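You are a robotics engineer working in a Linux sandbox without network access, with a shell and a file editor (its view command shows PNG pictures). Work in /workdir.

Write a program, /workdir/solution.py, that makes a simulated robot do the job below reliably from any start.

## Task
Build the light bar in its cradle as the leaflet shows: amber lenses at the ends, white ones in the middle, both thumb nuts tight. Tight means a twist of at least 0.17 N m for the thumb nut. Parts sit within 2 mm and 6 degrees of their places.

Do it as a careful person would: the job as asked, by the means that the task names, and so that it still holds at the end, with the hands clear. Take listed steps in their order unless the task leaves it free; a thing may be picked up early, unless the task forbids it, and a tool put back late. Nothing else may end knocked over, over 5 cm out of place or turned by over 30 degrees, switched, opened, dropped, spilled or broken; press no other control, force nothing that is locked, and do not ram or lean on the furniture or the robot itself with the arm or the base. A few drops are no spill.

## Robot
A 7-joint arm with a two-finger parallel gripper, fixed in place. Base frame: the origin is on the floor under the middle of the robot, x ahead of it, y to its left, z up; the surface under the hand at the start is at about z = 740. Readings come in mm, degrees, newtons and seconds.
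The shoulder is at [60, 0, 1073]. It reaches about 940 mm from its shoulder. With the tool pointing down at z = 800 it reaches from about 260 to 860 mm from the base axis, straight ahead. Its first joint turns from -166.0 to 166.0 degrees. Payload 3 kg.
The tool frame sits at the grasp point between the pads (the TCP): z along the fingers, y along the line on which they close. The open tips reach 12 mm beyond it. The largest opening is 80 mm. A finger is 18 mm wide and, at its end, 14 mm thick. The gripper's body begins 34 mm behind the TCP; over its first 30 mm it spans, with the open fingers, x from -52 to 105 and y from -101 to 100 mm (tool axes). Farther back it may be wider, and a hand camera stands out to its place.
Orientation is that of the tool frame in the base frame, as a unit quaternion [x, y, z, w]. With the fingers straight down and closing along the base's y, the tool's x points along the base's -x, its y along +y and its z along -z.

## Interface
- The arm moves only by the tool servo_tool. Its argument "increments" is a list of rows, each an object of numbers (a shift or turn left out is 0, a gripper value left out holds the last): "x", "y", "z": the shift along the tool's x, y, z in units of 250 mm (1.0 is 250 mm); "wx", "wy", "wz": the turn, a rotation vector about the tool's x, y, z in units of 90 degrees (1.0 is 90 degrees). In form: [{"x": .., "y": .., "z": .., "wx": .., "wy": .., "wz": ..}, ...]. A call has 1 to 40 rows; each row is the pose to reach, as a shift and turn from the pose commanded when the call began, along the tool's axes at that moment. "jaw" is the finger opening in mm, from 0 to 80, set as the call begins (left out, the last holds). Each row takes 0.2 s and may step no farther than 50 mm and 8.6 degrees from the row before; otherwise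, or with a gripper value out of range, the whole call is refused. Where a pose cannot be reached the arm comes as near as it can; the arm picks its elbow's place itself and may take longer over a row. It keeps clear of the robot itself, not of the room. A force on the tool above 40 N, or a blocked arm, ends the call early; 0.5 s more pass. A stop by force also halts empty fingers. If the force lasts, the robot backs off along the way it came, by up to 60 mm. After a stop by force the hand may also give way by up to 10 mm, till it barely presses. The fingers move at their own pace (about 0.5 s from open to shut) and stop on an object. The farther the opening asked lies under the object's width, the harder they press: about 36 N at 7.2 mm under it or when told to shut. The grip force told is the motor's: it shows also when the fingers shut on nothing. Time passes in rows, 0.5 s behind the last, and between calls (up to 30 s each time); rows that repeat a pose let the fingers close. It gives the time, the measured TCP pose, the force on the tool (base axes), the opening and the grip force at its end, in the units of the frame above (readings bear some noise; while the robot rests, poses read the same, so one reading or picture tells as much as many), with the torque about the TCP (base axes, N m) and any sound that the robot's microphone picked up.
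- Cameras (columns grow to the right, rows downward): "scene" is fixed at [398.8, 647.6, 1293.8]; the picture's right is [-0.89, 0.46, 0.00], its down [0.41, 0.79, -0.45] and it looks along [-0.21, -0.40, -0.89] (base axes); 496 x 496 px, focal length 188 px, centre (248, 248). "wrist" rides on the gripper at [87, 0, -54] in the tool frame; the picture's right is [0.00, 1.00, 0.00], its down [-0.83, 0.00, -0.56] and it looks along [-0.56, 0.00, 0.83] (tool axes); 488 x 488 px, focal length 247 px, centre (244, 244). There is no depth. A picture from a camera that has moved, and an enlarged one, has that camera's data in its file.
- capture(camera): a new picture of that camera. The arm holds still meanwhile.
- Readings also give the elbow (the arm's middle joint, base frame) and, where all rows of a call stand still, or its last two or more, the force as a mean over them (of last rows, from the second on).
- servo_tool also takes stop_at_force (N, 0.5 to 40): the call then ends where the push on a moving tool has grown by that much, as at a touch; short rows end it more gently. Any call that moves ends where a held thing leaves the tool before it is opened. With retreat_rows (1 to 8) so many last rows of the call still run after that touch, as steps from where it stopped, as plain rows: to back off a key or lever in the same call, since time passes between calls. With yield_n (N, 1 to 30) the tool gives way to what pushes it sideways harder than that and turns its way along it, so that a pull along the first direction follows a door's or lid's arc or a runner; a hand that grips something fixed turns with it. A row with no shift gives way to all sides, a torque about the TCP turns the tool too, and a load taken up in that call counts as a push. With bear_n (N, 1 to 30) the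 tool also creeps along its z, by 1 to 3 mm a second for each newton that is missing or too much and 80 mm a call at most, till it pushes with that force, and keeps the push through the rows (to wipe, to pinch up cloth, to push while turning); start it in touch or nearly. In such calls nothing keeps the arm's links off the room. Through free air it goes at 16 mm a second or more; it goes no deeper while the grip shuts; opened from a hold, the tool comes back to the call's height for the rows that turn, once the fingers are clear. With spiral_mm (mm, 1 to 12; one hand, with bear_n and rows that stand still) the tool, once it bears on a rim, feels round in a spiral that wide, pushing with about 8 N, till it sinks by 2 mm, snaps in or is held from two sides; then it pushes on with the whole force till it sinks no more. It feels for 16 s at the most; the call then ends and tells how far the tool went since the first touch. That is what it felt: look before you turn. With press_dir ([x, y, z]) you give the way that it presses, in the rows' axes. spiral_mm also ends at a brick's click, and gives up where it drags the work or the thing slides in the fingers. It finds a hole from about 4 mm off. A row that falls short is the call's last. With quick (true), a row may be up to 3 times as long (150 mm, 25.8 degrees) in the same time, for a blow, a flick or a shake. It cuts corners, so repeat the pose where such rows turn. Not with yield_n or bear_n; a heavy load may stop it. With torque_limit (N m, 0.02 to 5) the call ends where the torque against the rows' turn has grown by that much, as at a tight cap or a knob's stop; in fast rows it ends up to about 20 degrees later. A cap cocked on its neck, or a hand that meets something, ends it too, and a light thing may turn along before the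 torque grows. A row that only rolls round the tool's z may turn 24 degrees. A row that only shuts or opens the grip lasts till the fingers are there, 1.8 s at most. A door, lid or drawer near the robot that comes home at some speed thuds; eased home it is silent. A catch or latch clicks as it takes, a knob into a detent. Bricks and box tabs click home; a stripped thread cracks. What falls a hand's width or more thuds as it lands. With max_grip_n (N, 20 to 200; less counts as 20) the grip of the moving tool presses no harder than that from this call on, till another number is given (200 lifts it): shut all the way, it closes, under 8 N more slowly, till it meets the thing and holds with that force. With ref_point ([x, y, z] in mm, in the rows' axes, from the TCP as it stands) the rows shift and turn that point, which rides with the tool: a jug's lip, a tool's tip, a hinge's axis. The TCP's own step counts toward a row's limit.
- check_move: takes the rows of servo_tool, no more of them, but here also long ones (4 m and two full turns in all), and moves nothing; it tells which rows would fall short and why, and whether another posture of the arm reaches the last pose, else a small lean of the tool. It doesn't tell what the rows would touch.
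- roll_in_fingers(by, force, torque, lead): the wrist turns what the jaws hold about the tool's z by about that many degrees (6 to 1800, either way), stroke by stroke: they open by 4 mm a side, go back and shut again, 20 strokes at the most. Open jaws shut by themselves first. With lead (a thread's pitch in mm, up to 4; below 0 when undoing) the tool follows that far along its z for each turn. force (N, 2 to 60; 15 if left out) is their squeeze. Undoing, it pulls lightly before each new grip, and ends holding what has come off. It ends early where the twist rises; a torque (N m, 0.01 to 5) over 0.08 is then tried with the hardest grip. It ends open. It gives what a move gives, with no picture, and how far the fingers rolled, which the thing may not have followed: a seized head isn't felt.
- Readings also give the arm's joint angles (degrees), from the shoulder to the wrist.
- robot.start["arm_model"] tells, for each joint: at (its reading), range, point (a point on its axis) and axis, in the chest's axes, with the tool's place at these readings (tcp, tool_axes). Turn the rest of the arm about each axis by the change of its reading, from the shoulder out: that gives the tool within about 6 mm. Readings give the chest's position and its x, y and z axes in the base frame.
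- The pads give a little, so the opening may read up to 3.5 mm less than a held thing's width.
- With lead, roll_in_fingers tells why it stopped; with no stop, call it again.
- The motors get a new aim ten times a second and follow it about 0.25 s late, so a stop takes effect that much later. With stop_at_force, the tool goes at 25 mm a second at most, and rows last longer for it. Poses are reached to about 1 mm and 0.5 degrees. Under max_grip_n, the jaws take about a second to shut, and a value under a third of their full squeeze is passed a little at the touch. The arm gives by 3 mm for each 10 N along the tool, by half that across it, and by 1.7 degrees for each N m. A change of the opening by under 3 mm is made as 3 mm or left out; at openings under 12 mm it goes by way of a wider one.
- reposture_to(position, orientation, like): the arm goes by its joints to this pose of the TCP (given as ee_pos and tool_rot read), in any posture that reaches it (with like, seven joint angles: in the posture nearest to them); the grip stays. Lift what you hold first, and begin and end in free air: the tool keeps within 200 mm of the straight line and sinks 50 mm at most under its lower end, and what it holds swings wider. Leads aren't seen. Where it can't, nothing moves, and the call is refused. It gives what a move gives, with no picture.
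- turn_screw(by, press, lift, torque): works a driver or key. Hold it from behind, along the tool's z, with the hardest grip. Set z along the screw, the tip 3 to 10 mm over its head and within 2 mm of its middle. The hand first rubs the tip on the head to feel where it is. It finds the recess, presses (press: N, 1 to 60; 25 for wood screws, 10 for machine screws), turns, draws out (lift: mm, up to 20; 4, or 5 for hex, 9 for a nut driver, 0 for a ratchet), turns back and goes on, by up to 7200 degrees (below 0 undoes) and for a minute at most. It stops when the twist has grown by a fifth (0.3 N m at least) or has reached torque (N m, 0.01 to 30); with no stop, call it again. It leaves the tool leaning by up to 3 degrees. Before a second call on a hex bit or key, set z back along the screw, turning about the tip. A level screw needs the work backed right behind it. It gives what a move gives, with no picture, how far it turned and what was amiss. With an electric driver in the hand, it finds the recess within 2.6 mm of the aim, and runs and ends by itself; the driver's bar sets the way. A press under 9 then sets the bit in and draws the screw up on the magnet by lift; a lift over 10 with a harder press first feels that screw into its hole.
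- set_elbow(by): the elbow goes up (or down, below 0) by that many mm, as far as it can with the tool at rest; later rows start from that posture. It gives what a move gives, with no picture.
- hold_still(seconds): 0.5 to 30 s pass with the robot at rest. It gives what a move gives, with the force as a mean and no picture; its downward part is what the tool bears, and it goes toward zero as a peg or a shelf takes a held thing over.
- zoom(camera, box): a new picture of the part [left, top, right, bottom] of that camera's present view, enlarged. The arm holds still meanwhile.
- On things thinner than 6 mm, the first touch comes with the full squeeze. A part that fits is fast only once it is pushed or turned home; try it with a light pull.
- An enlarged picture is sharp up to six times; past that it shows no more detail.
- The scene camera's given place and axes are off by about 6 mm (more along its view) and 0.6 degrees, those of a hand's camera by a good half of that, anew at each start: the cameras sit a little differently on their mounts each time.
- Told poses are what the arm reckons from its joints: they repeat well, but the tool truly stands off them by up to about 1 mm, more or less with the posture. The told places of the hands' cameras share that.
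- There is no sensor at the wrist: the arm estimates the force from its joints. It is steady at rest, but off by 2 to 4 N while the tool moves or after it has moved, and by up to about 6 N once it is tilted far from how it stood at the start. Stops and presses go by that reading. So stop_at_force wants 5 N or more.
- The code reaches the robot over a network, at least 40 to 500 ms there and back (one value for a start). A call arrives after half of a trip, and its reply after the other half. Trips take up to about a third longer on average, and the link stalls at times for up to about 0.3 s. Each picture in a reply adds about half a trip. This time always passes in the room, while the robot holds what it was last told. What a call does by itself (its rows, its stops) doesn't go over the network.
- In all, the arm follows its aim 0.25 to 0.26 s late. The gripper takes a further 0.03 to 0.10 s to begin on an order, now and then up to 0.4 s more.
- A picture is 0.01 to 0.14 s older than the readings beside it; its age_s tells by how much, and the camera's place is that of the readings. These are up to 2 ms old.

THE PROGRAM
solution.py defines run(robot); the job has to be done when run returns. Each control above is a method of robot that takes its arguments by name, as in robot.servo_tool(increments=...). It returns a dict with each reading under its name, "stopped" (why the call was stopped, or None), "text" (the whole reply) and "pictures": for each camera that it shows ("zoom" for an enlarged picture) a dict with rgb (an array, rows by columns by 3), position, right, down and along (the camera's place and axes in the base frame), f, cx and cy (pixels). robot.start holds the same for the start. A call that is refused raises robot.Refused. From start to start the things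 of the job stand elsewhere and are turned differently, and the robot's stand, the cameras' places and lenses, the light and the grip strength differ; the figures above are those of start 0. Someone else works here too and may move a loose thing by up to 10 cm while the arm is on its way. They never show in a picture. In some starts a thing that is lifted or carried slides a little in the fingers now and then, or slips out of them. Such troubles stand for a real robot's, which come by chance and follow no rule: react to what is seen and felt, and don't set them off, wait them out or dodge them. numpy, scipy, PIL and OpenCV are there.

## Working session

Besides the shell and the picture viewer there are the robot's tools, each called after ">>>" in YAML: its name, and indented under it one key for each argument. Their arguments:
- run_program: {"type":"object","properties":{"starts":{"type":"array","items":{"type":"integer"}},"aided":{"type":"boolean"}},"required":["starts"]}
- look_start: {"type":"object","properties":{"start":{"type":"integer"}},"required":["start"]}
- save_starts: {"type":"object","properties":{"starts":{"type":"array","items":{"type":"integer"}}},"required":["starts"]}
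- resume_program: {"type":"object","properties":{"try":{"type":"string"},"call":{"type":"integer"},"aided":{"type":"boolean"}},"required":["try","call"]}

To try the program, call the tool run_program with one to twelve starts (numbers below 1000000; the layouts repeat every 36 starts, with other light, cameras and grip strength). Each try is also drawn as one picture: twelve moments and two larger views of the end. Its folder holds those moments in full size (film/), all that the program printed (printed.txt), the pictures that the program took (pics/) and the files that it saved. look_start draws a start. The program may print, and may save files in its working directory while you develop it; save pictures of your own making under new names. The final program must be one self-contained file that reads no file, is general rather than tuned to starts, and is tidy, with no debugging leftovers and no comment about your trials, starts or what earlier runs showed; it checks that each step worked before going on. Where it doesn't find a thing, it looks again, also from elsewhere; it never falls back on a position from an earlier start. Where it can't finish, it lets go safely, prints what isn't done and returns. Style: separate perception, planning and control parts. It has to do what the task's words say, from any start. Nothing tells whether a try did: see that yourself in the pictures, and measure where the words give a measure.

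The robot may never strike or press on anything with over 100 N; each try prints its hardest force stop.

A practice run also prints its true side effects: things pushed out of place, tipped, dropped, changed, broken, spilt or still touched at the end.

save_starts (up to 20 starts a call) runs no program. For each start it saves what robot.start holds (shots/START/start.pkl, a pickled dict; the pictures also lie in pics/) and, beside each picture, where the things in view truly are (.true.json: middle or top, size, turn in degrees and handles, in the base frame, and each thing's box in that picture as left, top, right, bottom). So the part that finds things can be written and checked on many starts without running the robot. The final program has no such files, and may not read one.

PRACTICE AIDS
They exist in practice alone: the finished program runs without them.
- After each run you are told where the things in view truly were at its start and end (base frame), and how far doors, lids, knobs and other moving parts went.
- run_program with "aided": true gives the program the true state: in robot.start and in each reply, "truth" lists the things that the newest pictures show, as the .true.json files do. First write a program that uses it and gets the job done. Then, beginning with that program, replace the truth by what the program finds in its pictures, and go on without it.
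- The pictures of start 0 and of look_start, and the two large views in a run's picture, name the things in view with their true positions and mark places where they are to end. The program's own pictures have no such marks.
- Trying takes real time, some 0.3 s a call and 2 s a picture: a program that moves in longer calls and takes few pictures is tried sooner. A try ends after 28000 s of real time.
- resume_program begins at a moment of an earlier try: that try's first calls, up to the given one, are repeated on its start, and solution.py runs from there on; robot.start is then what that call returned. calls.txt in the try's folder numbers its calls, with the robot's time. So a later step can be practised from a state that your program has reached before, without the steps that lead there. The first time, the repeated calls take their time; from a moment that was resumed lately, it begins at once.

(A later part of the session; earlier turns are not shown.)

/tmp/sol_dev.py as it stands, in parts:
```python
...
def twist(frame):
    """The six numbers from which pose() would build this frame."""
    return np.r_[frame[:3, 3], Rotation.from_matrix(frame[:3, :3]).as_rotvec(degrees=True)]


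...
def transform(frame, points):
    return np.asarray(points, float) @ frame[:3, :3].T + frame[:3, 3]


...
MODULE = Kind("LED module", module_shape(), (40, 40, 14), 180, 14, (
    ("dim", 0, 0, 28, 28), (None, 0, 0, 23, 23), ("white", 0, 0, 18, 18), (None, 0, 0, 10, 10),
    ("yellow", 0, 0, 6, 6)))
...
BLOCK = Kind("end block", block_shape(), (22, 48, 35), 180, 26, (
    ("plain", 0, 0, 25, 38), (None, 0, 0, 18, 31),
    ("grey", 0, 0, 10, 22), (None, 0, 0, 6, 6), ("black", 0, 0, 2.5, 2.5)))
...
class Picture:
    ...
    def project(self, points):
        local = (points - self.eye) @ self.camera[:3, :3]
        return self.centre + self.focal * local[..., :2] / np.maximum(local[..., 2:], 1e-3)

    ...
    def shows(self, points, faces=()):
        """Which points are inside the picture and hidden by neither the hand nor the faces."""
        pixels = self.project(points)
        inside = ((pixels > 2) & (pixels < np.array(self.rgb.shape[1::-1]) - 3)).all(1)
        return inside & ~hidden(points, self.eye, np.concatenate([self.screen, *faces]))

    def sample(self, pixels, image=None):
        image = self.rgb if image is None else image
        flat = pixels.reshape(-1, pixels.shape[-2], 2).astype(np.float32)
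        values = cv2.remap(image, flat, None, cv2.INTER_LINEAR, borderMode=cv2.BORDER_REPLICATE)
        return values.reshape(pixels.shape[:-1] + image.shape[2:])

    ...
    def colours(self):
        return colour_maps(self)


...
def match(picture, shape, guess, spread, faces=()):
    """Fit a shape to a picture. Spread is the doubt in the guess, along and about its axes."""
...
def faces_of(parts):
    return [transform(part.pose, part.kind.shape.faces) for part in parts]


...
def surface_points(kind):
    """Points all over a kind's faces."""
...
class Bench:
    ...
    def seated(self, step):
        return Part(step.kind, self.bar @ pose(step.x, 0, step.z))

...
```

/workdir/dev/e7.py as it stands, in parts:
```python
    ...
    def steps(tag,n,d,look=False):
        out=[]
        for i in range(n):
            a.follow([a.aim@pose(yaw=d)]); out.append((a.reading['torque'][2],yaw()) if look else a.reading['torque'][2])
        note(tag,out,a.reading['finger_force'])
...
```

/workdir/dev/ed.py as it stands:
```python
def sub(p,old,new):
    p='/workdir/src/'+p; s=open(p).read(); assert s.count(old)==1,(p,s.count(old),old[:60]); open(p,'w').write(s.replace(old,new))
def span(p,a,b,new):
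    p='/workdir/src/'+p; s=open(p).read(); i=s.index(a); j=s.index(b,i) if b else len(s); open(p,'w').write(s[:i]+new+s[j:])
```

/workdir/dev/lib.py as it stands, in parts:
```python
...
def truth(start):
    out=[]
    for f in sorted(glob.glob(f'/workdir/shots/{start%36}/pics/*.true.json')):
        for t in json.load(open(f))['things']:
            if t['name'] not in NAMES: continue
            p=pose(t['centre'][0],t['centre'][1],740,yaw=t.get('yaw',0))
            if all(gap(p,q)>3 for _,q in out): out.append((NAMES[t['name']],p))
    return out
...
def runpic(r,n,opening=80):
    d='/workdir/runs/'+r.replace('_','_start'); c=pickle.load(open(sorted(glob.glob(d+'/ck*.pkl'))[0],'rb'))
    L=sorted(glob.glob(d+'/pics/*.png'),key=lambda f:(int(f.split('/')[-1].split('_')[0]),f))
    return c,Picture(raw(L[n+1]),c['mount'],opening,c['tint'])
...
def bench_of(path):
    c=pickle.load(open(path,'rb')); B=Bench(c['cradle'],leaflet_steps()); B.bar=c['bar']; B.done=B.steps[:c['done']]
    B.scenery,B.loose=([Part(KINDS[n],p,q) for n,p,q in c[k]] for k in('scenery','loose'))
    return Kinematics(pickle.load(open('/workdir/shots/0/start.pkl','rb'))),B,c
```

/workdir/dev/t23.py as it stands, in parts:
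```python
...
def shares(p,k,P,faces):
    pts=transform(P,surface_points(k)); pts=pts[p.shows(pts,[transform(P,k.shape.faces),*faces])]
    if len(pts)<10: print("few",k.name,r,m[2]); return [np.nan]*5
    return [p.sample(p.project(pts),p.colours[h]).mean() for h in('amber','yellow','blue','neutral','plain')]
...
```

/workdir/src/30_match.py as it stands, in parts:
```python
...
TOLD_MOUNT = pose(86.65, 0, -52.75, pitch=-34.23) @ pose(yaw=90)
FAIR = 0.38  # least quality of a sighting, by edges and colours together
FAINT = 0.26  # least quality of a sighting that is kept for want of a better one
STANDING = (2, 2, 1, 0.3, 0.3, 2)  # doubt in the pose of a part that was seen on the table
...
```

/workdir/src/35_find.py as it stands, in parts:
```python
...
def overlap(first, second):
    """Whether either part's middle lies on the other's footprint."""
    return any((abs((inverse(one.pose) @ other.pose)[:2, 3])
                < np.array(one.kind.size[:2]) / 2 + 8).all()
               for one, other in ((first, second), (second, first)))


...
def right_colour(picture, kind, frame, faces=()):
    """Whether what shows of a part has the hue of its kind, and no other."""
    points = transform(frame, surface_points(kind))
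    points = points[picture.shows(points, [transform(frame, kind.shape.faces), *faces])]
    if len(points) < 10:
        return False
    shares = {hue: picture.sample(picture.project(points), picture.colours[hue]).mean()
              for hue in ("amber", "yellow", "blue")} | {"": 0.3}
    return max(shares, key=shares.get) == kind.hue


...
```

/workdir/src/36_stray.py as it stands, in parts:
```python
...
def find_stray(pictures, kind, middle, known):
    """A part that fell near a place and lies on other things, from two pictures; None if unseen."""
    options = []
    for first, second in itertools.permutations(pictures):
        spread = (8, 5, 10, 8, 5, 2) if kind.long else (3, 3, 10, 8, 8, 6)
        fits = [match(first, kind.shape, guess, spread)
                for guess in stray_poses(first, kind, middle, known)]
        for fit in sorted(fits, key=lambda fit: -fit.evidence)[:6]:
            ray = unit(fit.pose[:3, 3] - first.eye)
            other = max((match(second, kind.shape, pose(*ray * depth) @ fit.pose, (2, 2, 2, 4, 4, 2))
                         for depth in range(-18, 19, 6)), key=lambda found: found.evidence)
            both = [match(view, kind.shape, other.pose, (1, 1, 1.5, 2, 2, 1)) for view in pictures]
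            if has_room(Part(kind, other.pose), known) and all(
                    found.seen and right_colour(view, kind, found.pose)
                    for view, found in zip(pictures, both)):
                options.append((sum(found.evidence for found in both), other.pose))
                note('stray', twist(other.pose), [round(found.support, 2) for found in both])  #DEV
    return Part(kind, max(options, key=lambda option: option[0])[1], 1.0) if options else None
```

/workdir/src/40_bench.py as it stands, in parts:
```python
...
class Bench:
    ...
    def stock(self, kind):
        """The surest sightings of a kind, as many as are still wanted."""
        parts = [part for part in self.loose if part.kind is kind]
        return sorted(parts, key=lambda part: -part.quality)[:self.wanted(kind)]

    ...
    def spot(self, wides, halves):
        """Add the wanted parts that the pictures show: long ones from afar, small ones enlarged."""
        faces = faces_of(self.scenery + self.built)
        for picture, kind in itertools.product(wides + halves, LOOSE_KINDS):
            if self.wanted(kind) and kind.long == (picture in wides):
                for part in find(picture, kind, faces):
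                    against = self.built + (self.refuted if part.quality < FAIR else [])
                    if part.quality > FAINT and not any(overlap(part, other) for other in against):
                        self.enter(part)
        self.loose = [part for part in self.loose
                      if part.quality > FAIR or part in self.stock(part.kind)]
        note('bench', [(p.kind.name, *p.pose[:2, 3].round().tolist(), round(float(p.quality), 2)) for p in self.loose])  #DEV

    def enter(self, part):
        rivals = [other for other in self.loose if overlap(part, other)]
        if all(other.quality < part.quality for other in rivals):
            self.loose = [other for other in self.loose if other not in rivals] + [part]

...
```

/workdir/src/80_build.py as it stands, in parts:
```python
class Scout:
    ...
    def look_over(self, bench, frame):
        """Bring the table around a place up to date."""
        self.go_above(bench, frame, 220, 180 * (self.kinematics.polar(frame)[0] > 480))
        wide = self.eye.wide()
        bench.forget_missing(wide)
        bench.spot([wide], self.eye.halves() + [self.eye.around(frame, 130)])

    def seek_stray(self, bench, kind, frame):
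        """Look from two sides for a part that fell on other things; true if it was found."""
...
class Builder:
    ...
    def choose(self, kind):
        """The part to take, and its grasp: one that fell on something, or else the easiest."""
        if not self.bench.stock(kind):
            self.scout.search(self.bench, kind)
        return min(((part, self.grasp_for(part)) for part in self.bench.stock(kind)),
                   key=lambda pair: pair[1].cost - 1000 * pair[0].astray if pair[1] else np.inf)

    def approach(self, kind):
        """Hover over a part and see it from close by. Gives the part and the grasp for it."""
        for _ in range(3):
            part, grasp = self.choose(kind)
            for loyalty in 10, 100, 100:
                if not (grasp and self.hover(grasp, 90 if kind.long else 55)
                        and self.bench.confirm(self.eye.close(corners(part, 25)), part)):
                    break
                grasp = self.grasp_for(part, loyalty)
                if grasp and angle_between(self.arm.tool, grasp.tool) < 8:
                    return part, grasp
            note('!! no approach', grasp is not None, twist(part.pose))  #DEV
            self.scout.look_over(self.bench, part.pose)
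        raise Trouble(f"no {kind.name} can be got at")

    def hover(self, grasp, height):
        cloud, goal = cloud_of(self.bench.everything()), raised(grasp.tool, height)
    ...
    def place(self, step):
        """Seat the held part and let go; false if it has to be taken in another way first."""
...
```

```bash
cd /workdir && grep -h "stray" runs/02[0-3]*/log.txt | awk '{print $NF, $(NF-1)}' | sed 's/np.float64//g; s/[][(),]//g' | awk '{print ($1<$2?$1:$2)}' | sort -n | uniq -c | tr '\n' ';'; echo; for r in 14 19 24; do echo == $r; grep -E "!!|stray" runs/023_start$r/log.txt | grep -v sound | cut -c1-150 | uniq -f2 | head -24; done
```

```text
      3 0.37;      1 0.39;      2 0.41;      1 0.43;      2 0.44;      1 0.45;      1 0.47;      1 0.5;      1 0.51;      1 0.52;      1 0.54;     10 0.58;      3 0.59;      2 0.6;     12 0.65;     10 0.72;     13 0.73;     10 0.74;     20 0.75;      9 0.76;     21 0.77;      3 0.78;     16 0.82;     12 0.83;     12 0.84;     15 0.85;     16 0.86;      2 0.87;     11 0.88;      1 0.89;      1 0.91;     11 0.92;
== 14
[118 p48] !! DROP reflector 30 {'([-96.0, 1.0, 42.0], 135.0, 0)', '([-48.0, 64.0, 1.0], 135.0, 0)'}
[118 p48] !! trouble the part slipped out of the fingers
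[120 p49] !! look again
[235 p90] !! DROP end block 23 {'([182.0, -148.0, 4.0], 9.0, 90)', '([-137.0, -0.0, 42.0], -45.0, 0)'}
[235 p90] !! trouble the part slipped out of the fingers
[237 p91] !! look again
[254 p99] stray [430.17 292.16 788.62 -41.59  14.71 128.72] [np.float64(0.51), np.float64(0.5)]
[254 p99] stray [420.85 299.86 780.03   5.87 -65.81  52.49] [np.float64(0.46), np.float64(0.45)]
[263 p101] !! trouble the fingers did not close on the part
[273 p106] !! no approach True [429.9  298.22 785.19 -29.21  16.62 133.92]
[362 p172] stray [218.95 500.54 796.97  54.36 -22.65 125.91] [np.float64(0.37), np.float64(0.51)]
[373 p175] !! no approach True [215.02 496.15 789.1   64.61 -13.96 117.96]
[388 p181] !! park [248.8  602.92 740.13]
[395 p183] !! no approach True [253.65 598.24 740.     0.     0.   139.95]
[480 p247] stray [347.4  399.76 789.93 -20.57 -15.18  42.44] [np.float64(0.51), np.float64(0.41)]
[485 p248] !! trouble the fingers did not close on the part
[559 p279] !! no approach True [341.69 405.84 786.48 -32.58 -16.21  42.97]
[652 p347] stray [430.85 294.45 784.71 -40.38  16.74 129.98] [np.float64(0.5), np.float64(0.43)]
[657 p348] !! trouble the fingers did not close on the part
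== 19
[36 p20] !! not in
[87 p38] !! DROP LED module 54 {'([23.0, -115.0, 1.0], -76.0, 0)', '([-46.0, 1.0, 31.0], 90.0, 0)'}
[87 p38] !! trouble the part slipped out of the fingers
[111 p47] !! park [352.03 175.17 740.18]
[126 p51] !! DROP LED module 38 {'([45.0, -0.0, 31.0], 90.0, 0)', '([54.0, -56.0, 2.0], -88.0, 175)'}
[126 p51] !! trouble the part slipped out of the fingers
[128 p52] !! look again
[229 p124] stray [406.07  46.23 745.99  -3.29  -3.39  91.56] [np.float64(0.82), np.float64(0.82)]
[234 p125] !! park [352.03 175.17 740.18]
[249 p129] !! DROP LED module 6 {'([95.0, -7.0, 33.0], -88.0, 171)', '([45.0, -0.0, 31.0], 90.0, 0)'}
[249 p129] !! trouble the part slipped out of the fingers
[251 p130] !! look again
[268 p138] stray [454.94   4.06 775.46  -5.23  -4.1   92.03] [np.float64(0.76), np.float64(0.8)]
[268 p138] stray [454.95   4.07 775.48  -5.31  -4.18  92.03] [np.float64(0.75), np.float64(0.8)]
[268 p138] stray [454.95   4.06 775.44  -5.28  -4.19  92.03] [np.float64(0.75), np.float64(0.8)]
[268 p138] stray [454.95   4.07 775.5   -5.32  -4.15  92.03] [np.float64(0.75), np.float64(0.8)]
[268 p138] stray [454.94   4.04 775.37  -5.24  -4.13  92.03] [np.float64(0.76), np.float64(0.8)]
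[268 p138] stray [454.98   4.11 775.61  -5.51  -4.42  92.03] [np.float64(0.75), np.float64(0.8)]
[268 p138] stray [454.8    4.85 775.09  -4.12  -4.29  92.49] [np.float64(0.76), np.float64(0.79)]
[268 p138] stray [454.81   4.85 775.1   -4.2   -4.36  92.49] [np.float64(0.76), np.float64(0.79)]
[268 p138] stray [454.81   4.85 775.08  -4.21  -4.33  92.49] [np.float64(0.76), np.float64(0.79)]
[268 p138] stray [454.81   4.84 775.14  -4.19  -4.39  92.49] [np.float64(0.76), np.float64(0.79)]
[268 p138] stray [454.8    4.85 775.07  -4.15  -4.27  92.49] [np.float64(0.76), np.float64(0.79)]
[268 p138] stray [454.81   4.86 775.07  -4.22  -4.36  92.49] [np.float64(0.76), np.float64(0.79)]
== 24
[60 p28] !! DROP LED module 38 {'([-119.0, -122.0, -0.0], -36.0, 0)', '([-233.0, -24.0, 0.0], 45.0, 0)'}
[60 p28] !! trouble the part slipped out of the fingers
[62 p29] !! look again
[91 p40] !! trouble the fingers did not close on the part
[176 p71] !! DROP reflector 31 {'([46.0, 0.0, 41.0], -180.0, 0)', '([112.0, -64.0, 14.0], 70.0, 90)'}
[176 p71] !! trouble the part slipped out of the fingers
[178 p72] !! look again
[195 p80] stray [561.18 109.35 790.47  10.12  -2.25   0.79] [np.float64(0.51), np.float64(0.51)]
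[229 p91] !! DROP white lens 47 {'([393.0, -4.0, -1.0], -13.0, 0)', '([-77.0, -52.0, 3.0], -1.0, 15)'}
[229 p91] !! trouble the part slipped out of the fingers
[247 p98] !! DROP white lens 25 {'([-77.0, -52.0, 3.0], -1.0, 15)', '([-30.0, -15.0, 56.0], -90.0, 0)'}
[247 p98] !! trouble the part slipped out of the fingers
[249 p99] !! look again
[266 p107] stray [548.52 181.17 797.76   0.15   0.13   0.12] [np.float64(0.77), np.float64(0.78)]
[266 p107] stray [548.59 180.95 797.24  -0.19   0.08   0.11] [np.float64(0.77), np.float64(0.78)]
[266 p107] stray [548.52 181.17 797.76   0.15   0.13   0.12] [np.float64(0.77), np.float64(0.78)]
[266 p107] stray [548.59 180.96 797.24  -0.18   0.04   0.11] [np.float64(0.77), np.float64(0.77)]
[266 p107] stray [548.51 181.16 797.75   0.14   0.17   0.12] [np.float64(0.77), np.float64(0.78)]
[266 p107] stray [548.52 181.17 797.76   0.23  -0.03  90.12] [np.float64(0.77), np.float64(0.78)]
[266 p107] stray [548.33 181.11 798.29  -0.65  -0.33   0.15] [np.float64(0.77), np.float64(0.78)]
[266 p107] stray [548.32 181.08 798.35  -0.74  -0.24   0.16] [np.float64(0.77), np.float64(0.78)]
[266 p107] stray [548.33 181.08 798.33  -0.75  -0.27   0.16] [np.float64(0.77), np.float64(0.78)]
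[266 p107] stray [548.33 181.08 798.35  -0.73  -0.28   0.16] [np.float64(0.77), np.float64(0.78)]
[266 p107] stray [548.33 181.08 798.35  -0.74  -0.28   0.16] [np.float64(0.77), np.float64(0.78)]
```

```bash
cd /workdir/dev && cat > t26.py <<'E'
from lib import *
import re
out=[]
for d in sorted(glob.glob('/workdir/runs/017*')+glob.glob('/workdir/runs/023*')):
    r=d.split('/')[-1].replace('_start','_'); v=[]
    for l in open(d+'/log.txt'):
        m=re.match(r'\[(\d+) p(\d+)\] (.*)',l)
        if not m: continue
        if m[3].startswith('== '): cur=m[3]; ck=int(m[1])
        if m[3].startswith('placed') and 'LED' in cur and float(m[3].split()[-2])>0.6:
            K,B,c=bench_of(f'{d}/ck{ck:03d}.pkl'); st=B.steps[c['done']]; _,p=runpic(r,int(m[2]),49); f=B.seated(st).pose
            P=transform(f,surface_points(MODULE)); P=P[p.shows(P,[transform(f,MODULE.shape.faces),*faces_of(B.built)])]
            v.append(p.sample(p.project(P),p.colours['yellow']).mean())
    print(r,np.array(v))
E
python3 t26.py
```

```text
017_0 [0.09 0.11 0.13 0.12]
017_1 [0.09 0.12 0.11 0.1 ]
017_10 [0.11 0.13 0.11 0.1 ]
017_12 [0.12 0.17 0.14 0.09]
017_13 [0.09 0.13 0.12 0.09]
017_15 [0.12 0.11 0.11 0.12]
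017_20 [0.09 0.12 0.11 0.12]
017_22 [0.09 0.11 0.11 0.12]
017_3 [0.09 0.12 0.11 0.1 ]
017_5 [0.09 0.13 0.17 0.12]
017_6 [0.09 0.11 0.15 0.12]
017_7 [0.09 0.13 0.12 0.1 ]
023_14 [0.09 0.16 0.12 0.09]
023_18 [0.09 0.12]
023_19 [0.1  0.13 0.12]
023_23 [0.12 0.16 0.13 0.11]
023_24 [0.09 0.11 0.17 0.09]
023_26 [0.09 0.13 0.13 0.09]
023_28 [0.12 0.12 0.15 0.1 ]
023_29 [0.09 0.15 0.1  0.12]
023_31 [0.11 0.11 0.15 0.11]
023_32 [0.09 0.11 0.14 0.09]
023_33 [0.09 0.15 0.12 0.09]
```

```bash
cd /workdir/dev && cat > /tmp/e.py <<'E'
from ed import *
sub('35_find.py','''    """Whether what shows of a part has the hue of its kind, and no other."""''','''    """Whether what shows of a part has the hue of its kind; a module must show its yellow LED."""''')
sub('35_find.py','''    return max(shares, key=shares.get) == kind.hue
''','''    return max(shares, key=shares.get) == kind.hue and (kind is not MODULE or shares["yellow"] > 0.03)
''')
sub('36_stray.py','''found.seen and right_colour(view, kind, found.pose)''','''found.support > 0.56 and right_colour(view, kind, found.pose)''')
sub('40_bench.py','''                    against = self.built + (self.refuted if part.quality < FAIR else [])
                    if part.quality > FAINT and not any(overlap(part, other) for other in against):
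                        self.enter(part)
''','''                    if self.credible(part):
                        self.enter(part)
''')
sub('40_bench.py','''    def enter(self, part):''','''    def credible(self, part):
        """A sighting has to be the better, the more often such a one was refuted at its place."""
        doubts = sum(other.kind is part.kind and overlap(part, other) for other in self.refuted)
        return (part.quality > (FAINT, FAIR, SURE)[min(doubts, 2)]
                and not any(overlap(part, other) for other in self.built))

    def enter(self, part):''')
sub('30_match.py','''FAIR = 0.38  # least quality of a sighting, by edges and colours together
''','''SURE = 0.75  # quality of a sighting, by edges and colours together, that leaves no doubt
FAIR = 0.38  # least quality of a sighting
''')
sub('80_build.py','''            self.scout.look_over(self.bench, part.pose)
        raise Trouble''','''            self.scout.look_over(self.bench, part.pose)
            if len(self.bench.stock(kind)) < count:
                self.scout.seek_stray(self.bench, kind, part.pose)
        raise Trouble''')
sub('80_build.py','''            part, grasp = self.choose(kind)
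''','''            part, grasp = self.choose(kind)
            count = len(self.bench.stock(kind))
''')
E
python3 /tmp/e.py || PYTHONPATH=. python3 /tmp/e.py; ./mk.sh && wc -l ../solution.py
```

```text
1910 ../solution.py
Traceback (most recent call last):
  File "/tmp/e.py", line 1, in <module>
    from ed import *
ModuleNotFoundError: No module named 'ed'
```

>>> run_program:
  starts: [38,40,44,45,47,50,52,53,54,55,57,59]

```text
start 38: the program ran to its end; ended at 820 s after 274 calls; force stops 0; side effects: none; picture: runs/024_start38/film.png
truly, at the start (base frame, mm): finned heat sink middle [332.0, 56.0, 776.0], turned -86.0 degrees; driver block middle [442.0, -224.0, 753.0], turned 0.0 degrees; square led module middle [345.0, 265.0, 747.0], turned 56.0 degrees; square reflector middle [365.0, 384.0, 748.0], turned 110.0 degrees; amber lens middle [395.0, -371.0, 746.0], turned -44.0 degrees; square led module middle [361.0, 468.0, 747.0], turned 111.0 degrees; square reflector middle [628.0, 473.0, 748.0], turned -143.0 degrees; white lens middle [310.0, -350.0, 746.0], turned -108.0 degrees; square led module middle [462.0, 460.0, 747.0], turned -28.0 degrees; square reflector middle [443.0, 340.0, 748.0], turned -166.0 degrees; white lens middle [473.0, -337.0, 746.0], turned 133.0 degrees; square led module middle [529.0, 354.0, 747.0], turned 46.0 degrees; square reflector middle [710.0, 349.0, 748.0], turned -106.0 degrees; amber lens middle [616.0, -394.0, 746.0], turned 124.0 degrees; window cover middle [585.0, 75.0, 759.0], turned 86.0 degrees; end block middle [595.0, -225.0, 758.0], turned -5.0 degrees
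truly, at the end (base frame, mm): finned heat sink middle [462.0, 50.0, 782.0], turned -90.0 degrees; amber lens middle [462.0, 147.0, 798.0], turned -180.0 degrees; white lens middle [461.0, 4.0, 798.0], turned -180.0 degrees; white lens middle [463.0, 95.0, 798.0], turned -180.0 degrees; amber lens middle [462.0, -47.0, 798.0], turned 89.0 degrees; window cover middle [462.0, 49.0, 790.0], turned -90.0 degrees; end block middle [461.0, 187.0, 788.0], turned 90.0 degrees; thumb nut middle [462.0, 187.0, 814.0], turned 100.0 degrees; thumb nut middle [462.0, -87.0, 814.0], turned 45.0 degrees; leaflet middle [784.0, 10.0, 873.0], turned -94.0 degrees
The light bar is built and both thumb nuts are tight.

start 40: the program ran to its end; ended at 878 s after 291 calls; force stops 0; side effects: none; picture: runs/024_start40/film.png
truly, at the start (base frame, mm): finned heat sink middle [261.0, 311.0, 776.0], turned -38.0 degrees; driver block middle [381.0, 165.0, 753.0], turned -47.0 degrees; square led module middle [82.0, 436.0, 747.0], turned -38.0 degrees; square reflector middle [29.0, 491.0, 748.0], turned -108.0 degrees; amber lens middle [589.0, 123.0, 746.0], turned -48.0 degrees; square led module middle [-24.0, 607.0, 747.0], turned -37.0 degrees; square reflector middle [101.0, 641.0, 748.0], turned 91.0 degrees; white lens middle [488.0, 154.0, 746.0], turned 139.0 degrees; square led module middle [319.0, 793.0, 747.0], turned 143.0 degrees; square reflector middle [229.0, 713.0, 748.0], turned -172.0 degrees; white lens middle [660.0, 230.0, 746.0], turned -113.0 degrees; square led module middle [189.0, 592.0, 747.0], turned 38.0 degrees; square reflector middle [116.0, 522.0, 748.0], turned -178.0 degrees; amber lens middle [763.0, 351.0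, 746.0], turned 13.0 degrees; window cover middle [402.0, 532.0, 759.0], turned 124.0 degrees; end block middle [551.0, 385.0, 758.0], turned 63.0 degrees
truly, at the end (base frame, mm): finned heat sink middle [362.0, 362.0, 782.0], turned -45.0 degrees; amber lens middle [294.0, 430.0, 798.0], turned 135.0 degrees; white lens middle [394.0, 329.0, 798.0], turned -44.0 degrees; white lens middle [330.0, 393.0, 798.0], turned -45.0 degrees; amber lens middle [431.0, 293.0, 798.0], turned -134.0 degrees; window cover middle [362.0, 361.0, 790.0], turned -45.0 degrees; thumb nut middle [459.0, 265.0, 814.0], turned -61.0 degrees; thumb nut middle [265.0, 459.0, 814.0], turned -103.0 degrees; leaflet middle [578.0, 622.0, 873.0], turned -42.0 degrees
The light bar is built and both thumb nuts are tight.

start 44: the program ran to its end; ended at 873 s after 291 calls; force stops 0; side effects: none; picture: runs/024_start44/film.png
truly, at the start (base frame, mm): finned heat sink middle [302.0, -144.0, 776.0], turned -127.0 degrees; driver block middle [119.0, -453.0, 753.0], turned 31.0 degrees; square led module middle [501.0, 13.0, 747.0], turned -139.0 degrees; square reflector middle [523.0, 91.0, 748.0], turned -64.0 degrees; amber lens middle [125.0, -300.0, 746.0], turned 61.0 degrees; square led module middle [586.0, -24.0, 747.0], turned 64.0 degrees; square reflector middle [844.0, -249.0, 748.0], turned 59.0 degrees; white lens middle [55.0, -395.0, 746.0], turned 103.0 degrees; square led module middle [663.0, -61.0, 747.0], turned -143.0 degrees; square reflector middle [654.0, 180.0, 748.0], turned -48.0 degrees; white lens middle [248.0, -365.0, 746.0], turned 135.0 degrees; square led module middle [715.0, 37.0, 747.0], turned -69.0 degrees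; square reflector middle [745.0, -267.0, 748.0], turned -100.0 degrees; amber lens middle [373.0, -493.0, 746.0], turned 168.0 degrees; window cover middle [547.0, -277.0, 759.0], turned -147.0 degrees; end block middle [168.0, -419.0, 758.0], turned -115.0 degrees
truly, at the end (base frame, mm): finned heat sink middle [432.0, -221.0, 782.0], turned 45.0 degrees; amber lens middle [501.0, -153.0, 798.0], turned -135.0 degrees; white lens middle [464.0, -189.0, 798.0], turned 135.0 degrees; white lens middle [401.0, -252.0, 798.0], turned -45.0 degrees; amber lens middle [363.0, -289.0, 798.0], turned 45.0 degrees; window cover middle [433.0, -221.0, 790.0], turned 45.0 degrees; thumb nut middle [335.0, -318.0, 814.0], turned 6.0 degrees; thumb nut middle [529.0, -124.0, 814.0], turned -24.0 degrees; leaflet middle [586.0, -519.0, 873.0], turned -131.0 degrees
LED module at +45 mm: the fingers did not close on the part
The light bar is built and both thumb nuts are tight.

start 45: the program ran to its end; ended at 984 s after 304 calls; force stops 0; side effects: none; picture: runs/024_start45/film.png
truly, at the start (base frame, mm): finned heat sink middle [290.0, -157.0, 776.0], turned -130.0 degrees; driver block middle [54.0, -359.0, 753.0], turned -155.0 degrees; square led module middle [445.0, -32.0, 747.0], turned -164.0 degrees; square reflector middle [620.0, -76.0, 748.0], turned -123.0 degrees; amber lens middle [152.0, -461.0, 746.0], turned -112.0 degrees; square led module middle [591.0, 84.0, 747.0], turned 10.0 degrees; square reflector middle [652.0, -148.0, 748.0], turned 172.0 degrees; white lens middle [65.0, -483.0, 746.0], turned 73.0 degrees; square led module middle [520.0, 27.0, 747.0], turned -29.0 degrees; square reflector middle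 [745.0, 3.0, 748.0], turned 144.0 degrees; white lens middle [233.0, -571.0, 746.0], turned -177.0 degrees; square led module middle [439.0, -125.0, 747.0], turned -131.0 degrees; square reflector middle [738.0, -220.0, 748.0], turned 38.0 degrees; amber lens middle [220.0, -682.0, 746.0], turned 90.0 degrees; window cover middle [461.0, -335.0, 759.0], turned -132.0 degrees; end block middle [248.0, -432.0, 758.0], turned -68.0 degrees
truly, at the end (base frame, mm): finned heat sink middle [397.0, -256.0, 782.0], turned -135.0 degrees; amber lens middle [329.0, -325.0, 798.0], turned -45.0 degrees; white lens middle [428.0, -225.0, 798.0], turned 136.0 degrees; white lens middle [364.0, -288.0, 798.0], turned 45.0 degrees; amber lens middle [464.0, -188.0, 798.0], turned -45.0 degrees; window cover middle [397.0, -256.0, 790.0], turned 45.0 degrees; end block middle [493.0, -159.0, 788.0], turned 45.0 degrees; thumb nut middle [300.0, -353.0, 814.0], turned 61.0 degrees; leaflet middle [601.0, -470.0, 873.0], turned -134.0 degrees
reflector at +97 mm: the part slipped out of the fingers
The light bar is built and both thumb nuts are tight.

start 47: the program ran to its end; ended at 901 s after 316 calls; force stops 0; side effects: none; picture: runs/024_start47/film.png
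truly, at the start (base frame, mm): finned heat sink middle [388.0, 117.0, 776.0], turned 90.0 degrees; driver block middle [287.0, -100.0, 753.0], turned -136.0 degrees; square led module middle [418.0, 595.0, 747.0], turned -159.0 degrees; square reflector middle [293.0, 88.0, 748.0], turned 86.0 degrees; amber lens middle [427.0, -192.0, 746.0], turned 54.0 degrees; square led module middle [486.0, 478.0, 747.0], turned 134.0 degrees; square reflector middle [626.0, 447.0, 748.0], turned -68.0 degrees; white lens middle [319.0, -221.0, 746.0], turned -87.0 degrees; square led module middle [389.0, 425.0, 747.0], turned 1.0 degrees; square reflector middle [374.0, 344.0, 748.0], turned -68.0 degrees; white lens middle [545.0, -286.0, 746.0], turned 146.0 degrees; square led module middle [640.0, 546.0, 747.0], turned 122.0 degrees; square reflector middle [303.0, 355.0, 748.0], turned -7.0 degrees; amber lens middle [701.0, -146.0, 746.0], turned 96.0 degrees; window cover middle [604.0, 189.0, 759.0], turned -75.0 degrees; end block middle [502.0, -165.0, 758.0], turned -165.0 degrees
truly, at the end (base frame, mm): finned heat sink middle [462.0, 150.0, 782.0], turned 90.0 degrees; amber lens middle [463.0, 247.0, 798.0], turned -90.0 degrees; white lens middle [461.0, 195.0, 798.0], turned 0.0 degrees; white lens middle [461.0, 105.0, 798.0], turned 0.0 degrees; amber lens middle [462.0, 53.0, 798.0], turned -90.0 degrees; window cover middle [462.0, 150.0, 790.0], turned 90.0 degrees; end block middle [461.0, 287.0, 788.0], turned -90.0 degrees; end block middle [463.0, 13.0, 788.0], turned -90.0 degrees; thumb nut middle [462.0, 13.0, 814.0], turned 128.0 degrees; thumb nut middle [462.0, 287.0, 814.0], turned -135.0 degrees; leaflet middle [803.0, 143.0, 873.0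], turned -95.0 degrees
LED module at +97 mm: the part does not sit in its place
The light bar is built and both thumb nuts are tight.

start 50: the program ran to its end; ended at 1018 s after 341 calls; force stops 0; side effects: none; picture: runs/024_start50/film.png
truly, at the start (base frame, mm): finned heat sink middle [216.0, 305.0, 776.0], turned -50.0 degrees; driver block middle [509.0, 239.0, 753.0], turned 160.0 degrees; square led module middle [85.0, 565.0, 747.0], turned -104.0 degrees; square reflector middle [-55.0, 554.0, 748.0], turned 134.0 degrees; amber lens middle [637.0, 153.0, 746.0], turned 127.0 degrees; square led module middle [178.0, 648.0, 747.0], turned -166.0 degrees; square reflector middle [4.0, 634.0, 748.0], turned 65.0 degrees; white lens middle [477.0, 127.0, 746.0], turned -132.0 degrees; square led module middle [287.0, 609.0, 747.0], turned 133.0 degrees; square reflector middle [76.0, 444.0, 748.0], turned -13.0 degrees; white lens middle [578.0, 119.0, 746.0], turned 31.0 degrees; square led module middle [43.0, 706.0, 747.0], turned -126.0 degrees; square reflector middle [197.0, 758.0, 748.0], turned 56.0 degrees; amber lens middle [706.0, 213.0, 746.0], turned 82.0 degrees; window cover middle [422.0, 466.0, 759.0], turned -44.0 degrees; end block middle [373.0, 144.0, 758.0], turned -115.0 degrees
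truly, at the end (base frame, mm): finned heat sink middle [327.0, 397.0, 782.0], turned -45.0 degrees; amber lens middle [396.0, 329.0, 798.0], turned -45.0 degrees; white lens middle [295.0, 429.0, 798.0], turned 45.0 degrees; white lens middle [359.0, 365.0, 798.0], turned -45.0 degrees; amber lens middle [259.0, 466.0, 798.0], turned -45.0 degrees; window cover middle [327.0, 397.0, 790.0], turned 135.0 degrees; thumb nut middle [423.0, 300.0, 814.0], turned 116.0 degrees; thumb nut middle [230.0, 494.0, 814.0], turned -73.0 degrees; leaflet middle [498.0, 669.0, 873.0], turned -46.0 degrees
LED module at +97 mm: the part slipped out of the fingers
reflector at -97 mm: the part slipped out of the fingers
white lens at -45 mm: the part slipped out of the fingers
amber lens at +97 mm: the part slipped out of the fingers
end block at -137 mm: the part slipped out of the fingers
The light bar is built and both thumb nuts are tight.

start 52: the program ran to its end; ended at 841 s after 282 calls; force stops 0; side effects: none; picture: runs/024_start52/film.png
truly, at the start (base frame, mm): finned heat sink middle [457.0, -47.0, 776.0], turned 94.0 degrees; driver block middle [477.0, -294.0, 753.0], turned -63.0 degrees; square led module middle [550.0, 301.0, 747.0], turned -117.0 degrees; square reflector middle [518.0, 517.0, 748.0], turned 66.0 degrees; amber lens middle [603.0, -352.0, 746.0], turned -155.0 degrees; square led module middle [430.0, 199.0, 747.0], turned -48.0 degrees; square reflector middle [402.0, 481.0, 748.0], turned 172.0 degrees; white lens middle [415.0, -384.0, 746.0], turned -93.0 degrees; square led module middle [442.0, 334.0, 747.0], turned -134.0 degrees; square reflector middle [640.0, 320.0, 748.0], turned -7.0 degrees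; white lens middle [577.0, -233.0, 746.0], turned -47.0 degrees; square led module middle [509.0, 397.0, 747.0], turned -170.0 degrees; square reflector middle [762.0, 387.0, 748.0], turned -68.0 degrees; amber lens middle [654.0, -279.0, 746.0], turned 37.0 degrees; window cover middle [695.0, 106.0, 759.0], turned -76.0 degrees; end block middle [866.0, -237.0, 758.0], turned -82.0 degrees
truly, at the end (base frame, mm): finned heat sink middle [562.0, 50.0, 782.0], turned 90.0 degrees; amber lens middle [562.0, -47.0, 798.0], turned -89.0 degrees; white lens middle [562.0, 5.0, 798.0], turned -180.0 degrees; white lens middle [562.0, 95.0, 798.0], turned 1.0 degrees; window cover middle [562.0, 49.0, 790.0], turned -90.0 degrees; end block middle [562.0, -87.0, 788.0], turned -90.0 degrees; thumb nut middle [562.0, -87.0, 814.0], turned -144.0 degrees; leaflet middle [887.0, 52.0, 873.0], turned -94.0 degrees
The light bar is built and both thumb nuts are tight.

start 53: the program ran to its end; ended at 890 s after 310 calls; force stops 0; side effects: none; picture: runs/024_start53/film.png
truly, at the start (base frame, mm): finned heat sink middle [324.0, 268.0, 776.0], turned -39.0 degrees; driver block middle [415.0, 289.0, 753.0], turned 43.0 degrees; square led module middle [286.0, 641.0, 747.0], turned -172.0 degrees; square reflector middle [105.0, 460.0, 748.0], turned -51.0 degrees; amber lens middle [660.0, 9.0, 746.0], turned 77.0 degrees; square led module middle [168.0, 550.0, 747.0], turned -158.0 degrees; square reflector middle [52.0, 658.0, 748.0], turned -135.0 degrees; white lens middle [491.0, 81.0, 746.0], turned 19.0 degrees; square led module middle [398.0, 744.0, 747.0], turned 60.0 degrees; square reflector middle [166.0, 666.0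, 748.0], turned 111.0 degrees; white lens middle [727.0, 232.0, 746.0], turned -26.0 degrees; square led module middle [196.0, 428.0, 747.0], turned -73.0 degrees; square reflector middle [316.0, 802.0, 748.0], turned -55.0 degrees; amber lens middle [790.0, 115.0, 746.0], turned -166.0 degrees; window cover middle [506.0, 483.0, 759.0], turned -54.0 degrees; end block middle [638.0, 201.0, 758.0], turned 131.0 degrees
truly, at the end (base frame, mm): finned heat sink middle [433.0, 362.0, 782.0], turned -45.0 degrees; amber lens middle [502.0, 293.0, 798.0], turned 135.0 degrees; white lens middle [401.0, 393.0, 798.0], turned 44.0 degrees; white lens middle [466.0, 329.0, 798.0], turned -135.0 degrees; amber lens middle [365.0, 430.0, 798.0], turned 45.0 degrees; window cover middle [433.0, 362.0, 790.0], turned 135.0 degrees; end block middle [335.0, 459.0, 788.0], turned -45.0 degrees; thumb nut middle [336.0, 459.0, 814.0], turned -22.0 degrees; thumb nut middle [530.0, 265.0, 814.0], turned 9.0 degrees; leaflet middle [667.0, 602.0, 873.0], turned -37.0 degrees
reflector at +45 mm: the part slipped out of the fingers
thumb nut at -137 mm: the part slipped out of the fingers
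The light bar is built and both thumb nuts are tight.

start 54: the program ran to its end; ended at 575 s after 310 calls; force stops 0; side effects: none; picture: runs/024_start54/film.png
truly, at the start (base frame, mm): finned heat sink middle [227.0, 317.0, 776.0], turned -32.0 degrees; driver block middle [624.0, 143.0, 753.0], turned 30.0 degrees; square led module middle [22.0, 458.0, 747.0], turned 169.0 degrees; square reflector middle [-40.0, 519.0, 748.0], turned 44.0 degrees; amber lens middle [513.0, 134.0, 746.0], turned -76.0 degrees; square led module middle [96.0, 558.0, 747.0], turned 161.0 degrees; square reflector middle [-31.0, 619.0, 748.0], turned 121.0 degrees; white lens middle [563.0, 61.0, 746.0], turned 176.0 degrees; square led module middle [154.0, 653.0, 747.0], turned 39.0 degrees; square reflector middle [245.0, 782.0, 748.0], turned -177.0 degrees; white lens middle [558.0, 371.0, 746.0], turned -51.0 degrees; square led module middle [23.0, 715.0, 747.0], turned 68.0 degrees; square reflector middle [109.0, 748.0, 748.0], turned 67.0 degrees; amber lens middle [722.0, 367.0, 746.0], turned -65.0 degrees; window cover middle [371.0, 569.0, 759.0], turned -43.0 degrees; end block middle [473.0, 282.0, 758.0], turned 63.0 degrees
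truly, at the end (base frame, mm): finned heat sink middle [291.0, 433.0, 782.0], turned -45.0 degrees; driver block middle [291.0, 433.0, 783.0], turned -45.0 degrees; square reflector middle [259.0, 465.0, 788.0], turned 45.0 degrees; amber lens middle [360.0, 365.0, 798.0], turned -45.0 degrees; white lens middle [322.0, 401.0, 798.0], turned 45.0 degrees; square led module middle [259.0, 465.0, 777.0], turned -45.0 degrees; square reflector middle [360.0, 365.0, 788.0], turned 135.0 degrees; white lens middle [260.0, 465.0, 798.0], turned 45.0 degrees; square reflector middle [222.0, 502.0, 788.0], turned -135.0 degrees; amber lens middle [222.0, 502.0, 798.0], turned 135.0 degrees; window cover middle [371.0, 569.0, 759.0], turned -43.0 degrees; end block middle [194.0, 530.0, 788.0], turned 135.0 degrees; end block middle [385.0, 95.0, 751.0], turned -54.0 degrees; thumb nut middle [518.0, 427.0, 746.0], turned 12.0 degrees; thumb nut middle [644.0, 386.0, 746.0], turned -47.0 degrees; leaflet middle [528.0, 644.0, 873.0], turned -49.0 degrees
Stopped: no end block is to be found. Not done: end block at +137 mm, window cover, thumb nut at -137 mm, thumb nut at +137 mm.

start 55: the program ran to its end; ended at 719 s after 418 calls; force stops 0; side effects: none; picture: runs/024_start55/film.png
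truly, at the start (base frame, mm): finned heat sink middle [331.0, 114.0, 776.0], turned -94.0 degrees; driver block middle [404.0, -211.0, 753.0], turned 103.0 degrees; square led module middle [510.0, 417.0, 747.0], turned 87.0 degrees; square reflector middle [307.0, 363.0, 748.0], turned 41.0 degrees; amber lens middle [405.0, -287.0, 746.0], turned 178.0 degrees; square led module middle [575.0, 343.0, 747.0], turned -172.0 degrees; square reflector middle [448.0, 530.0, 748.0], turned 154.0 degrees; white lens middle [320.0, -227.0, 746.0], turned 45.0 degrees; square led module middle [787.0, 426.0, 747.0], turned 46.0 degrees; square reflector middle [309.0, 435.0, 748.0], turned 104.0 degrees; white lens middle [481.0, -191.0, 746.0], turned 42.0 degrees; square led module middle [447.0, 403.0, 747.0], turned 99.0 degrees; square reflector middle [345.0, 549.0, 748.0], turned 168.0 degrees; amber lens middle [570.0, -287.0, 746.0], turned -141.0 degrees; window cover middle [600.0, 100.0, 759.0], turned 94.0 degrees; end block middle [409.0, -128.0, 758.0], turned -168.0 degrees
truly, at the end (base frame, mm): finned heat sink middle [462.0, 100.0, 782.0], turned -90.0 degrees; driver block middle [462.0, 100.0, 783.0], turned 90.0 degrees; square reflector middle [462.0, 146.0, 788.0], turned 0.0 degrees; amber lens middle [462.0, 3.0, 798.0], turned -180.0 degrees; square reflector middle [462.0, 197.0, 788.0], turned -90.0 degrees; white lens middle [462.0, 56.0, 798.0], turned -90.0 degrees; square reflector middle [462.0, 3.0, 788.0], turned 0.0 degrees; white lens middle [462.0, 145.0, 798.0], turned 90.0 degrees; square led module middle [462.0, 146.0, 777.0], turned 90.0 degrees; square reflector middle [462.0, 56.0, 788.0], turned 0.0 degrees; amber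 lens middle [462.0, 197.0, 798.0], turned -180.0 degrees; window cover middle [600.0, 100.0, 759.0], turned 94.0 degrees; end block middle [462.0, 237.0, 788.0], turned -90.0 degrees; end block middle [549.0, -278.0, 751.0], turned -83.0 degrees; thumb nut middle [547.0, -130.0, 746.0], turned -38.0 degrees; thumb nut middle [622.0, -142.0, 746.0], turned 61.0 degrees
LED module at -97 mm: the fingers did not close on the part
LED module at -97 mm: the part slipped out of the fingers
LED module at +97 mm: the part slipped out of the fingers
reflector at +45 mm: the part slipped out of the fingers
amber lens at -97 mm: the part slipped out of the fingers
end block at +137 mm: the part slipped out of the fingers
Stopped: no end block is to be found. Not done: end block at +137 mm, window cover, thumb nut at -137 mm, thumb nut at +137 mm.

start 57: the program ran to its end; ended at 915 s after 346 calls; force stops 1, the hardest at 40 N; side effects: none; picture: runs/024_start57/film.png
truly, at the start (base frame, mm): finned heat sink middle [373.0, 92.0, 776.0], turned 89.0 degrees; driver block middle [320.0, -324.0, 753.0], turned 154.0 degrees; square led module middle [503.0, 309.0, 747.0], turned 120.0 degrees; square reflector middle [302.0, 276.0, 748.0], turned 89.0 degrees; amber lens middle [550.0, -409.0, 746.0], turned -85.0 degrees; square led module middle [269.0, 5.0, 747.0], turned 179.0 degrees; square reflector middle [494.0, 383.0, 748.0], turned -89.0 degrees; white lens middle [321.0, -413.0, 746.0], turned -13.0 degrees; square led module middle [356.0, 373.0, 747.0], turned -167.0 degrees; square reflector middle [565.0, 225.0, 748.0], turned -11.0 degrees; white lens middle [366.0, -213.0, 746.0], turned -69.0 degrees; square led module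 middle [666.0, 333.0, 747.0], turned -69.0 degrees; square reflector middle [470.0, 223.0, 748.0], turned 116.0 degrees; amber lens middle [556.0, -240.0, 746.0], turned 148.0 degrees; window cover middle [637.0, -16.0, 759.0], turned 94.0 degrees; end block middle [349.0, -121.0, 758.0], turned 152.0 degrees
truly, at the end (base frame, mm): finned heat sink middle [462.0, 0.0, 782.0], turned 90.0 degrees; amber lens middle [462.0, -98.0, 798.0], turned -91.0 degrees; white lens middle [461.0, -46.0, 798.0], turned -90.0 degrees; white lens middle [462.0, 45.0, 798.0], turned 0.0 degrees; amber lens middle [461.0, 96.0, 798.0], turned 0.0 degrees; window cover middle [462.0, -1.0, 790.0], turned -90.0 degrees; thumb nut middle [462.0, -137.0, 814.0], turned -175.0 degrees; leaflet middle [795.0, -42.0, 873.0], turned -91.0 degrees
driver block: the part slipped out of the fingers
LED module at -45 mm: the part slipped out of the fingers
reflector at -45 mm: the fingers did not close on the part
The light bar is built and both thumb nuts are tight.

start 59: the program ran to its end; ended at 989 s after 312 calls; force stops 0; side effects: none; picture: runs/024_start59/film.png
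truly, at the start (base frame, mm): finned heat sink middle [341.0, 35.0, 776.0], turned 104.0 degrees; driver block middle [335.0, -211.0, 753.0], turned 89.0 degrees; square led module middle [359.0, 256.0, 747.0], turned -90.0 degrees; square reflector middle [301.0, 420.0, 748.0], turned 151.0 degrees; amber lens middle [325.0, -281.0, 746.0], turned -90.0 degrees; square led module middle [390.0, 426.0, 747.0], turned -56.0 degrees; square reflector middle [592.0, 255.0, 748.0], turned -29.0 degrees; white lens middle [350.0, -412.0, 746.0], turned 140.0 degrees; square led module middle [363.0, 506.0, 747.0], turned 20.0 degrees; square reflector middle [610.0, 485.0, 748.0], turned -134.0 degrees; white lens middle [514.0, -340.0, 746.0], turned -68.0 degrees; square led module middle [709.0, 311.0, 747.0], turned -23.0 degrees; square reflector middle [590.0, 395.0, 748.0], turned -63.0 degrees; amber lens middle [609.0, -360.0, 746.0], turned -84.0 degrees; window cover middle [590.0, 40.0, 759.0], turned -90.0 degrees; end block middle [418.0, -271.0, 758.0], turned -53.0 degrees
truly, at the end (base frame, mm): finned heat sink middle [462.0, 50.0, 782.0], turned 90.0 degrees; amber lens middle [462.0, -48.0, 798.0], turned -90.0 degrees; white lens middle [462.0, 4.0, 798.0], turned -90.0 degrees; white lens middle [462.0, 94.0, 798.0], turned 0.0 degrees; amber lens middle [462.0, 146.0, 798.0], turned 90.0 degrees; window cover middle [462.0, 49.0, 790.0], turned 90.0 degrees; end block middle [462.0, 186.0, 788.0], turned 90.0 degrees; thumb nut middle [462.0, 187.0, 814.0], turned 104.0 degrees; thumb nut middle [462.0, -87.0, 814.0], turned -61.0 degrees; leaflet middle [780.0, 9.0, 873.0], turned -87.0 degrees
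The light bar is built and both thumb nuts are tight.
```

```bash
cd /workdir; for r in 44 45 47 50 53 54 55 57; do echo == $r; grep -E "!!" runs/024_start$r/log.txt | cut -c1-210 | head -24; done; cd dev; python3 -c "
from lib import *
for s in 54,55:
  print([(k.name,twist(p)) for k,p in truth(s) if k is BLOCK])
"; grep -m1 bench ../runs/024_start54/log.txt | grep -o "('end block[^)]*)"
```

```text
== 44
[36 p20] !! not in
[80 p36] !! trouble the fingers did not close on the part
== 45
[86 p38] !! park [407.72 -89.59 740.25]
[141 p56] !! park [ 697.56 -167.68  740.09]
[151 p58] !! stop [-55.1   70.5    1.71  -0.36  -0.24 -94.08] ['ee_pos: [643.1, -205.8, 806.8]', 'force: [-1.6, -0.3, 1.2]', 'torque: [0.02, -0.14, 0.04]', 'gripper_width: 32.0', 'finger_force: 0.0', 'stopped i
[151 p58] !! trouble the part slipped out of the fingers
== 47
[93 p41] !! look again
[96 p42] !! look again
[100 p43] !! trouble the part does not sit in its place
[102 p44] !! look again
[105 p45] !! look again
[295 p113] !! not in
== 50
[90 p38] !! stop [ 350.24  -49.39   31.21    0.28   -0.1  -109.75] ['ee_pos: [112.5, 541.9, 806.3]', 'force: [-1.3, -1.2, -1.8]', 'torque: [-0.04, -0.14, -0.04]', 'gripper_width: 29.9', 'finger_force: 0.1', 'st
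[90 p38] !! trouble the part slipped out of the fingers
[115 p47] !! stop [-34.97 103.46  40.69  -0.02   0.14  36.09] ['ee_pos: [160.4, 417.7, 806.0]', 'force: [-2.6, 0.6, 0.1]', 'torque: [-0.09, -0.25, 0.01]', 'gripper_width: 32.0', 'finger_force: 0.1', 'stopped in
[115 p47] !! trouble the part slipped out of the fingers
[185 p72] !! stop [52.94 67.48 30.5  -0.32  0.12 -0.02] ['ee_pos: [284.6, 344.9, 830.1]', 'force: [-0.8, -1.9, 1.1]', 'torque: [0.37, -0.16, 0.15]', 'gripper_width: 32.0', 'finger_force: 0.1', 'stopped in row 1
[185 p72] !! trouble the part slipped out of the fingers
[220 p85] !! stop [-70.56  11.82  10.13  -0.16  -0.01   0.08] ['ee_pos: [453.7, 288.1, 850.8]', 'force: [2.0, -1.0, 0.1]', 'torque: [0.22, 0.2, 0.06]', 'gripper_width: 32.0', 'finger_force: 0.2', 'stopped in ro
[220 p85] !! trouble the part slipped out of the fingers
[245 p94] !! stop [418.93 135.2   55.95  -0.13   0.29 140.9 ] ['ee_pos: [430.7, 103.4, 817.4]', 'force: [-0.1, -0.8, 0.2]', 'torque: [0.01, -0.07, -0.08]', 'gripper_width: 38.0', 'finger_force: 0.1', 'stopped i
[245 p94] !! trouble the part slipped out of the fingers
== 53
[88 p38] !! park [361.25 644.61 740.1 ]
[131 p52] !! stop [ 355.4     1.13    2.93    0.15   -0.46 -148.43] ['ee_pos: [75.4, 654.7, 805.5]', 'force: [-2.0, -0.1, 0.4]', 'torque: [-0.01, -0.1, -0.03]', 'gripper_width: 32.0', 'finger_force: 0.0', 'stop
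[131 p52] !! trouble the part slipped out of the fingers
[252 p94] !! stop [ 141.13 -154.76   68.26    0.38    0.02   30.7 ] ['ee_pos: [544.8, 468.8, 806.1]', 'force: [0.5, -1.0, 0.5]', 'torque: [0.03, 0.15, -0.12]', 'gripper_width: 13.4', 'finger_force: 0.1', 'stopp
[252 p94] !! trouble the part slipped out of the fingers
== 54
[190 p74] !! no approach True [397.72 183.26 739.89  -0.08   0.12  80.21]
[205 p81] !! park [489.41 277.59 740.17]
== 55
[54 p26] !! trouble the fingers did not close on the part
[67 p31] !! stop [-24.24 -30.44 -12.85   0.3   -0.08  -0.1 ] ['ee_pos: [491.2, 221.9, 849.0]', 'force: [-0.5, 0.1, 0.4]', 'torque: [0.15, 0.04, -0.08]', 'gripper_width: 30.0', 'finger_force: 0.0', 'stopped in r
[67 p31] !! trouble the part slipped out of the fingers
[69 p32] !! look again
[72 p33] !! look again
[127 p53] !! no approach True [512.16 256.35 742.96   1.79 -16.95  82.15]
[136 p58] !! no approach True [514.55 252.31 740.5   -0.01  -0.03  93.51]
[151 p65] !! park [530.68 325.64 739.7 ]
[161 p67] !! stop [268.76  75.97  27.98   0.     0.19   0.05] ['ee_pos: [536.9, 272.2, 808.7]', 'force: [-0.5, 0.8, -0.3]', 'torque: [-0.19, -0.1, 0.02]', 'gripper_width: 30.0', 'finger_force: 0.1', 'stopped in
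[161 p67] !! trouble the part slipped out of the fingers
[208 p84] !! stop [ 65.84  48.14   0.06  -0.14   0.25 -56.62] ['ee_pos: [356.8, 280.6, 806.1]', 'force: [-0.1, 0.4, 0.3]', 'torque: [-0.05, -0.13, -0.07]', 'gripper_width: 31.6', 'finger_force: 0.1', 'stopped i
[208 p84] !! trouble the part slipped out of the fingers
[244 p97] !! stop [  18.8  -185.17   22.17    0.25   -0.44  103.8 ] ['ee_pos: [577.9, -178.2, 807.4]', 'force: [0.0, -2.1, 0.7]', 'torque: [0.27, -0.15, -0.01]', 'gripper_width: 31.6', 'finger_force: 0.1', 'sto
[244 p97] !! trouble the part slipped out of the fingers
[313 p122] !! stop [-44.59 -85.64 -16.67  31.74  -0.19 -87.9 ] ['ee_pos: [549.1, -292.4, 817.6]', 'force: [-0.1, -1.2, -0.5]', 'torque: [0.13, 0.0, -0.03]', 'gripper_width: 37.7', 'finger_force: 0.1', 'stopped 
[313 p122] !! trouble the part slipped out of the fingers
== 57
[31 p18] !! stop [-0.11 -0.12  0.51 -0.    0.06 -0.01] ['ee_pos: [373.3, 91.6, 763.4]', 'force: [2.7, 1.8, -0.1]', 'torque: [-0.08, 0.32, 0.19]', 'gripper_width: 56.0', 'finger_force: 2.7', 'stops so far: 1, th
[44 p22] !! stop [-283.22 -117.28   30.63    0.05   -0.35  -54.26] ['ee_pos: [345.0, -283.0, 809.2]', 'force: [2.6, -0.8, -0.1]', 'torque: [0.09, 0.27, 0.13]', 'gripper_width: 33.9', 'finger_force: 0.1', 'stops
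[44 p22] !! trouble the part slipped out of the fingers
[79 p35] !! stop [-225.95 -183.96   29.83   -0.1    -0.3   -14.96] ['ee_pos: [646.1, 271.1, 806.7]', 'force: [2.3, 0.1, -0.4]', 'torque: [-0.01, 0.18, 0.1]', 'gripper_width: 30.0', 'finger_force: 0.0', 'stops s
[79 p35] !! trouble the part slipped out of the fingers
[114 p48] !! park [352.   200.08 740.58]
[145 p58] !! trouble the fingers did not close on the part
[('end block', array([473., 282., 740.,   0.,   0.,  63.]))]
[('end block', array([ 409., -128.,  740.,   -0.,   -0., -168.]))]
('end block', 473.0, 283.0, 0.8)
('end block', 398.0, 183.0, 0.86)
```

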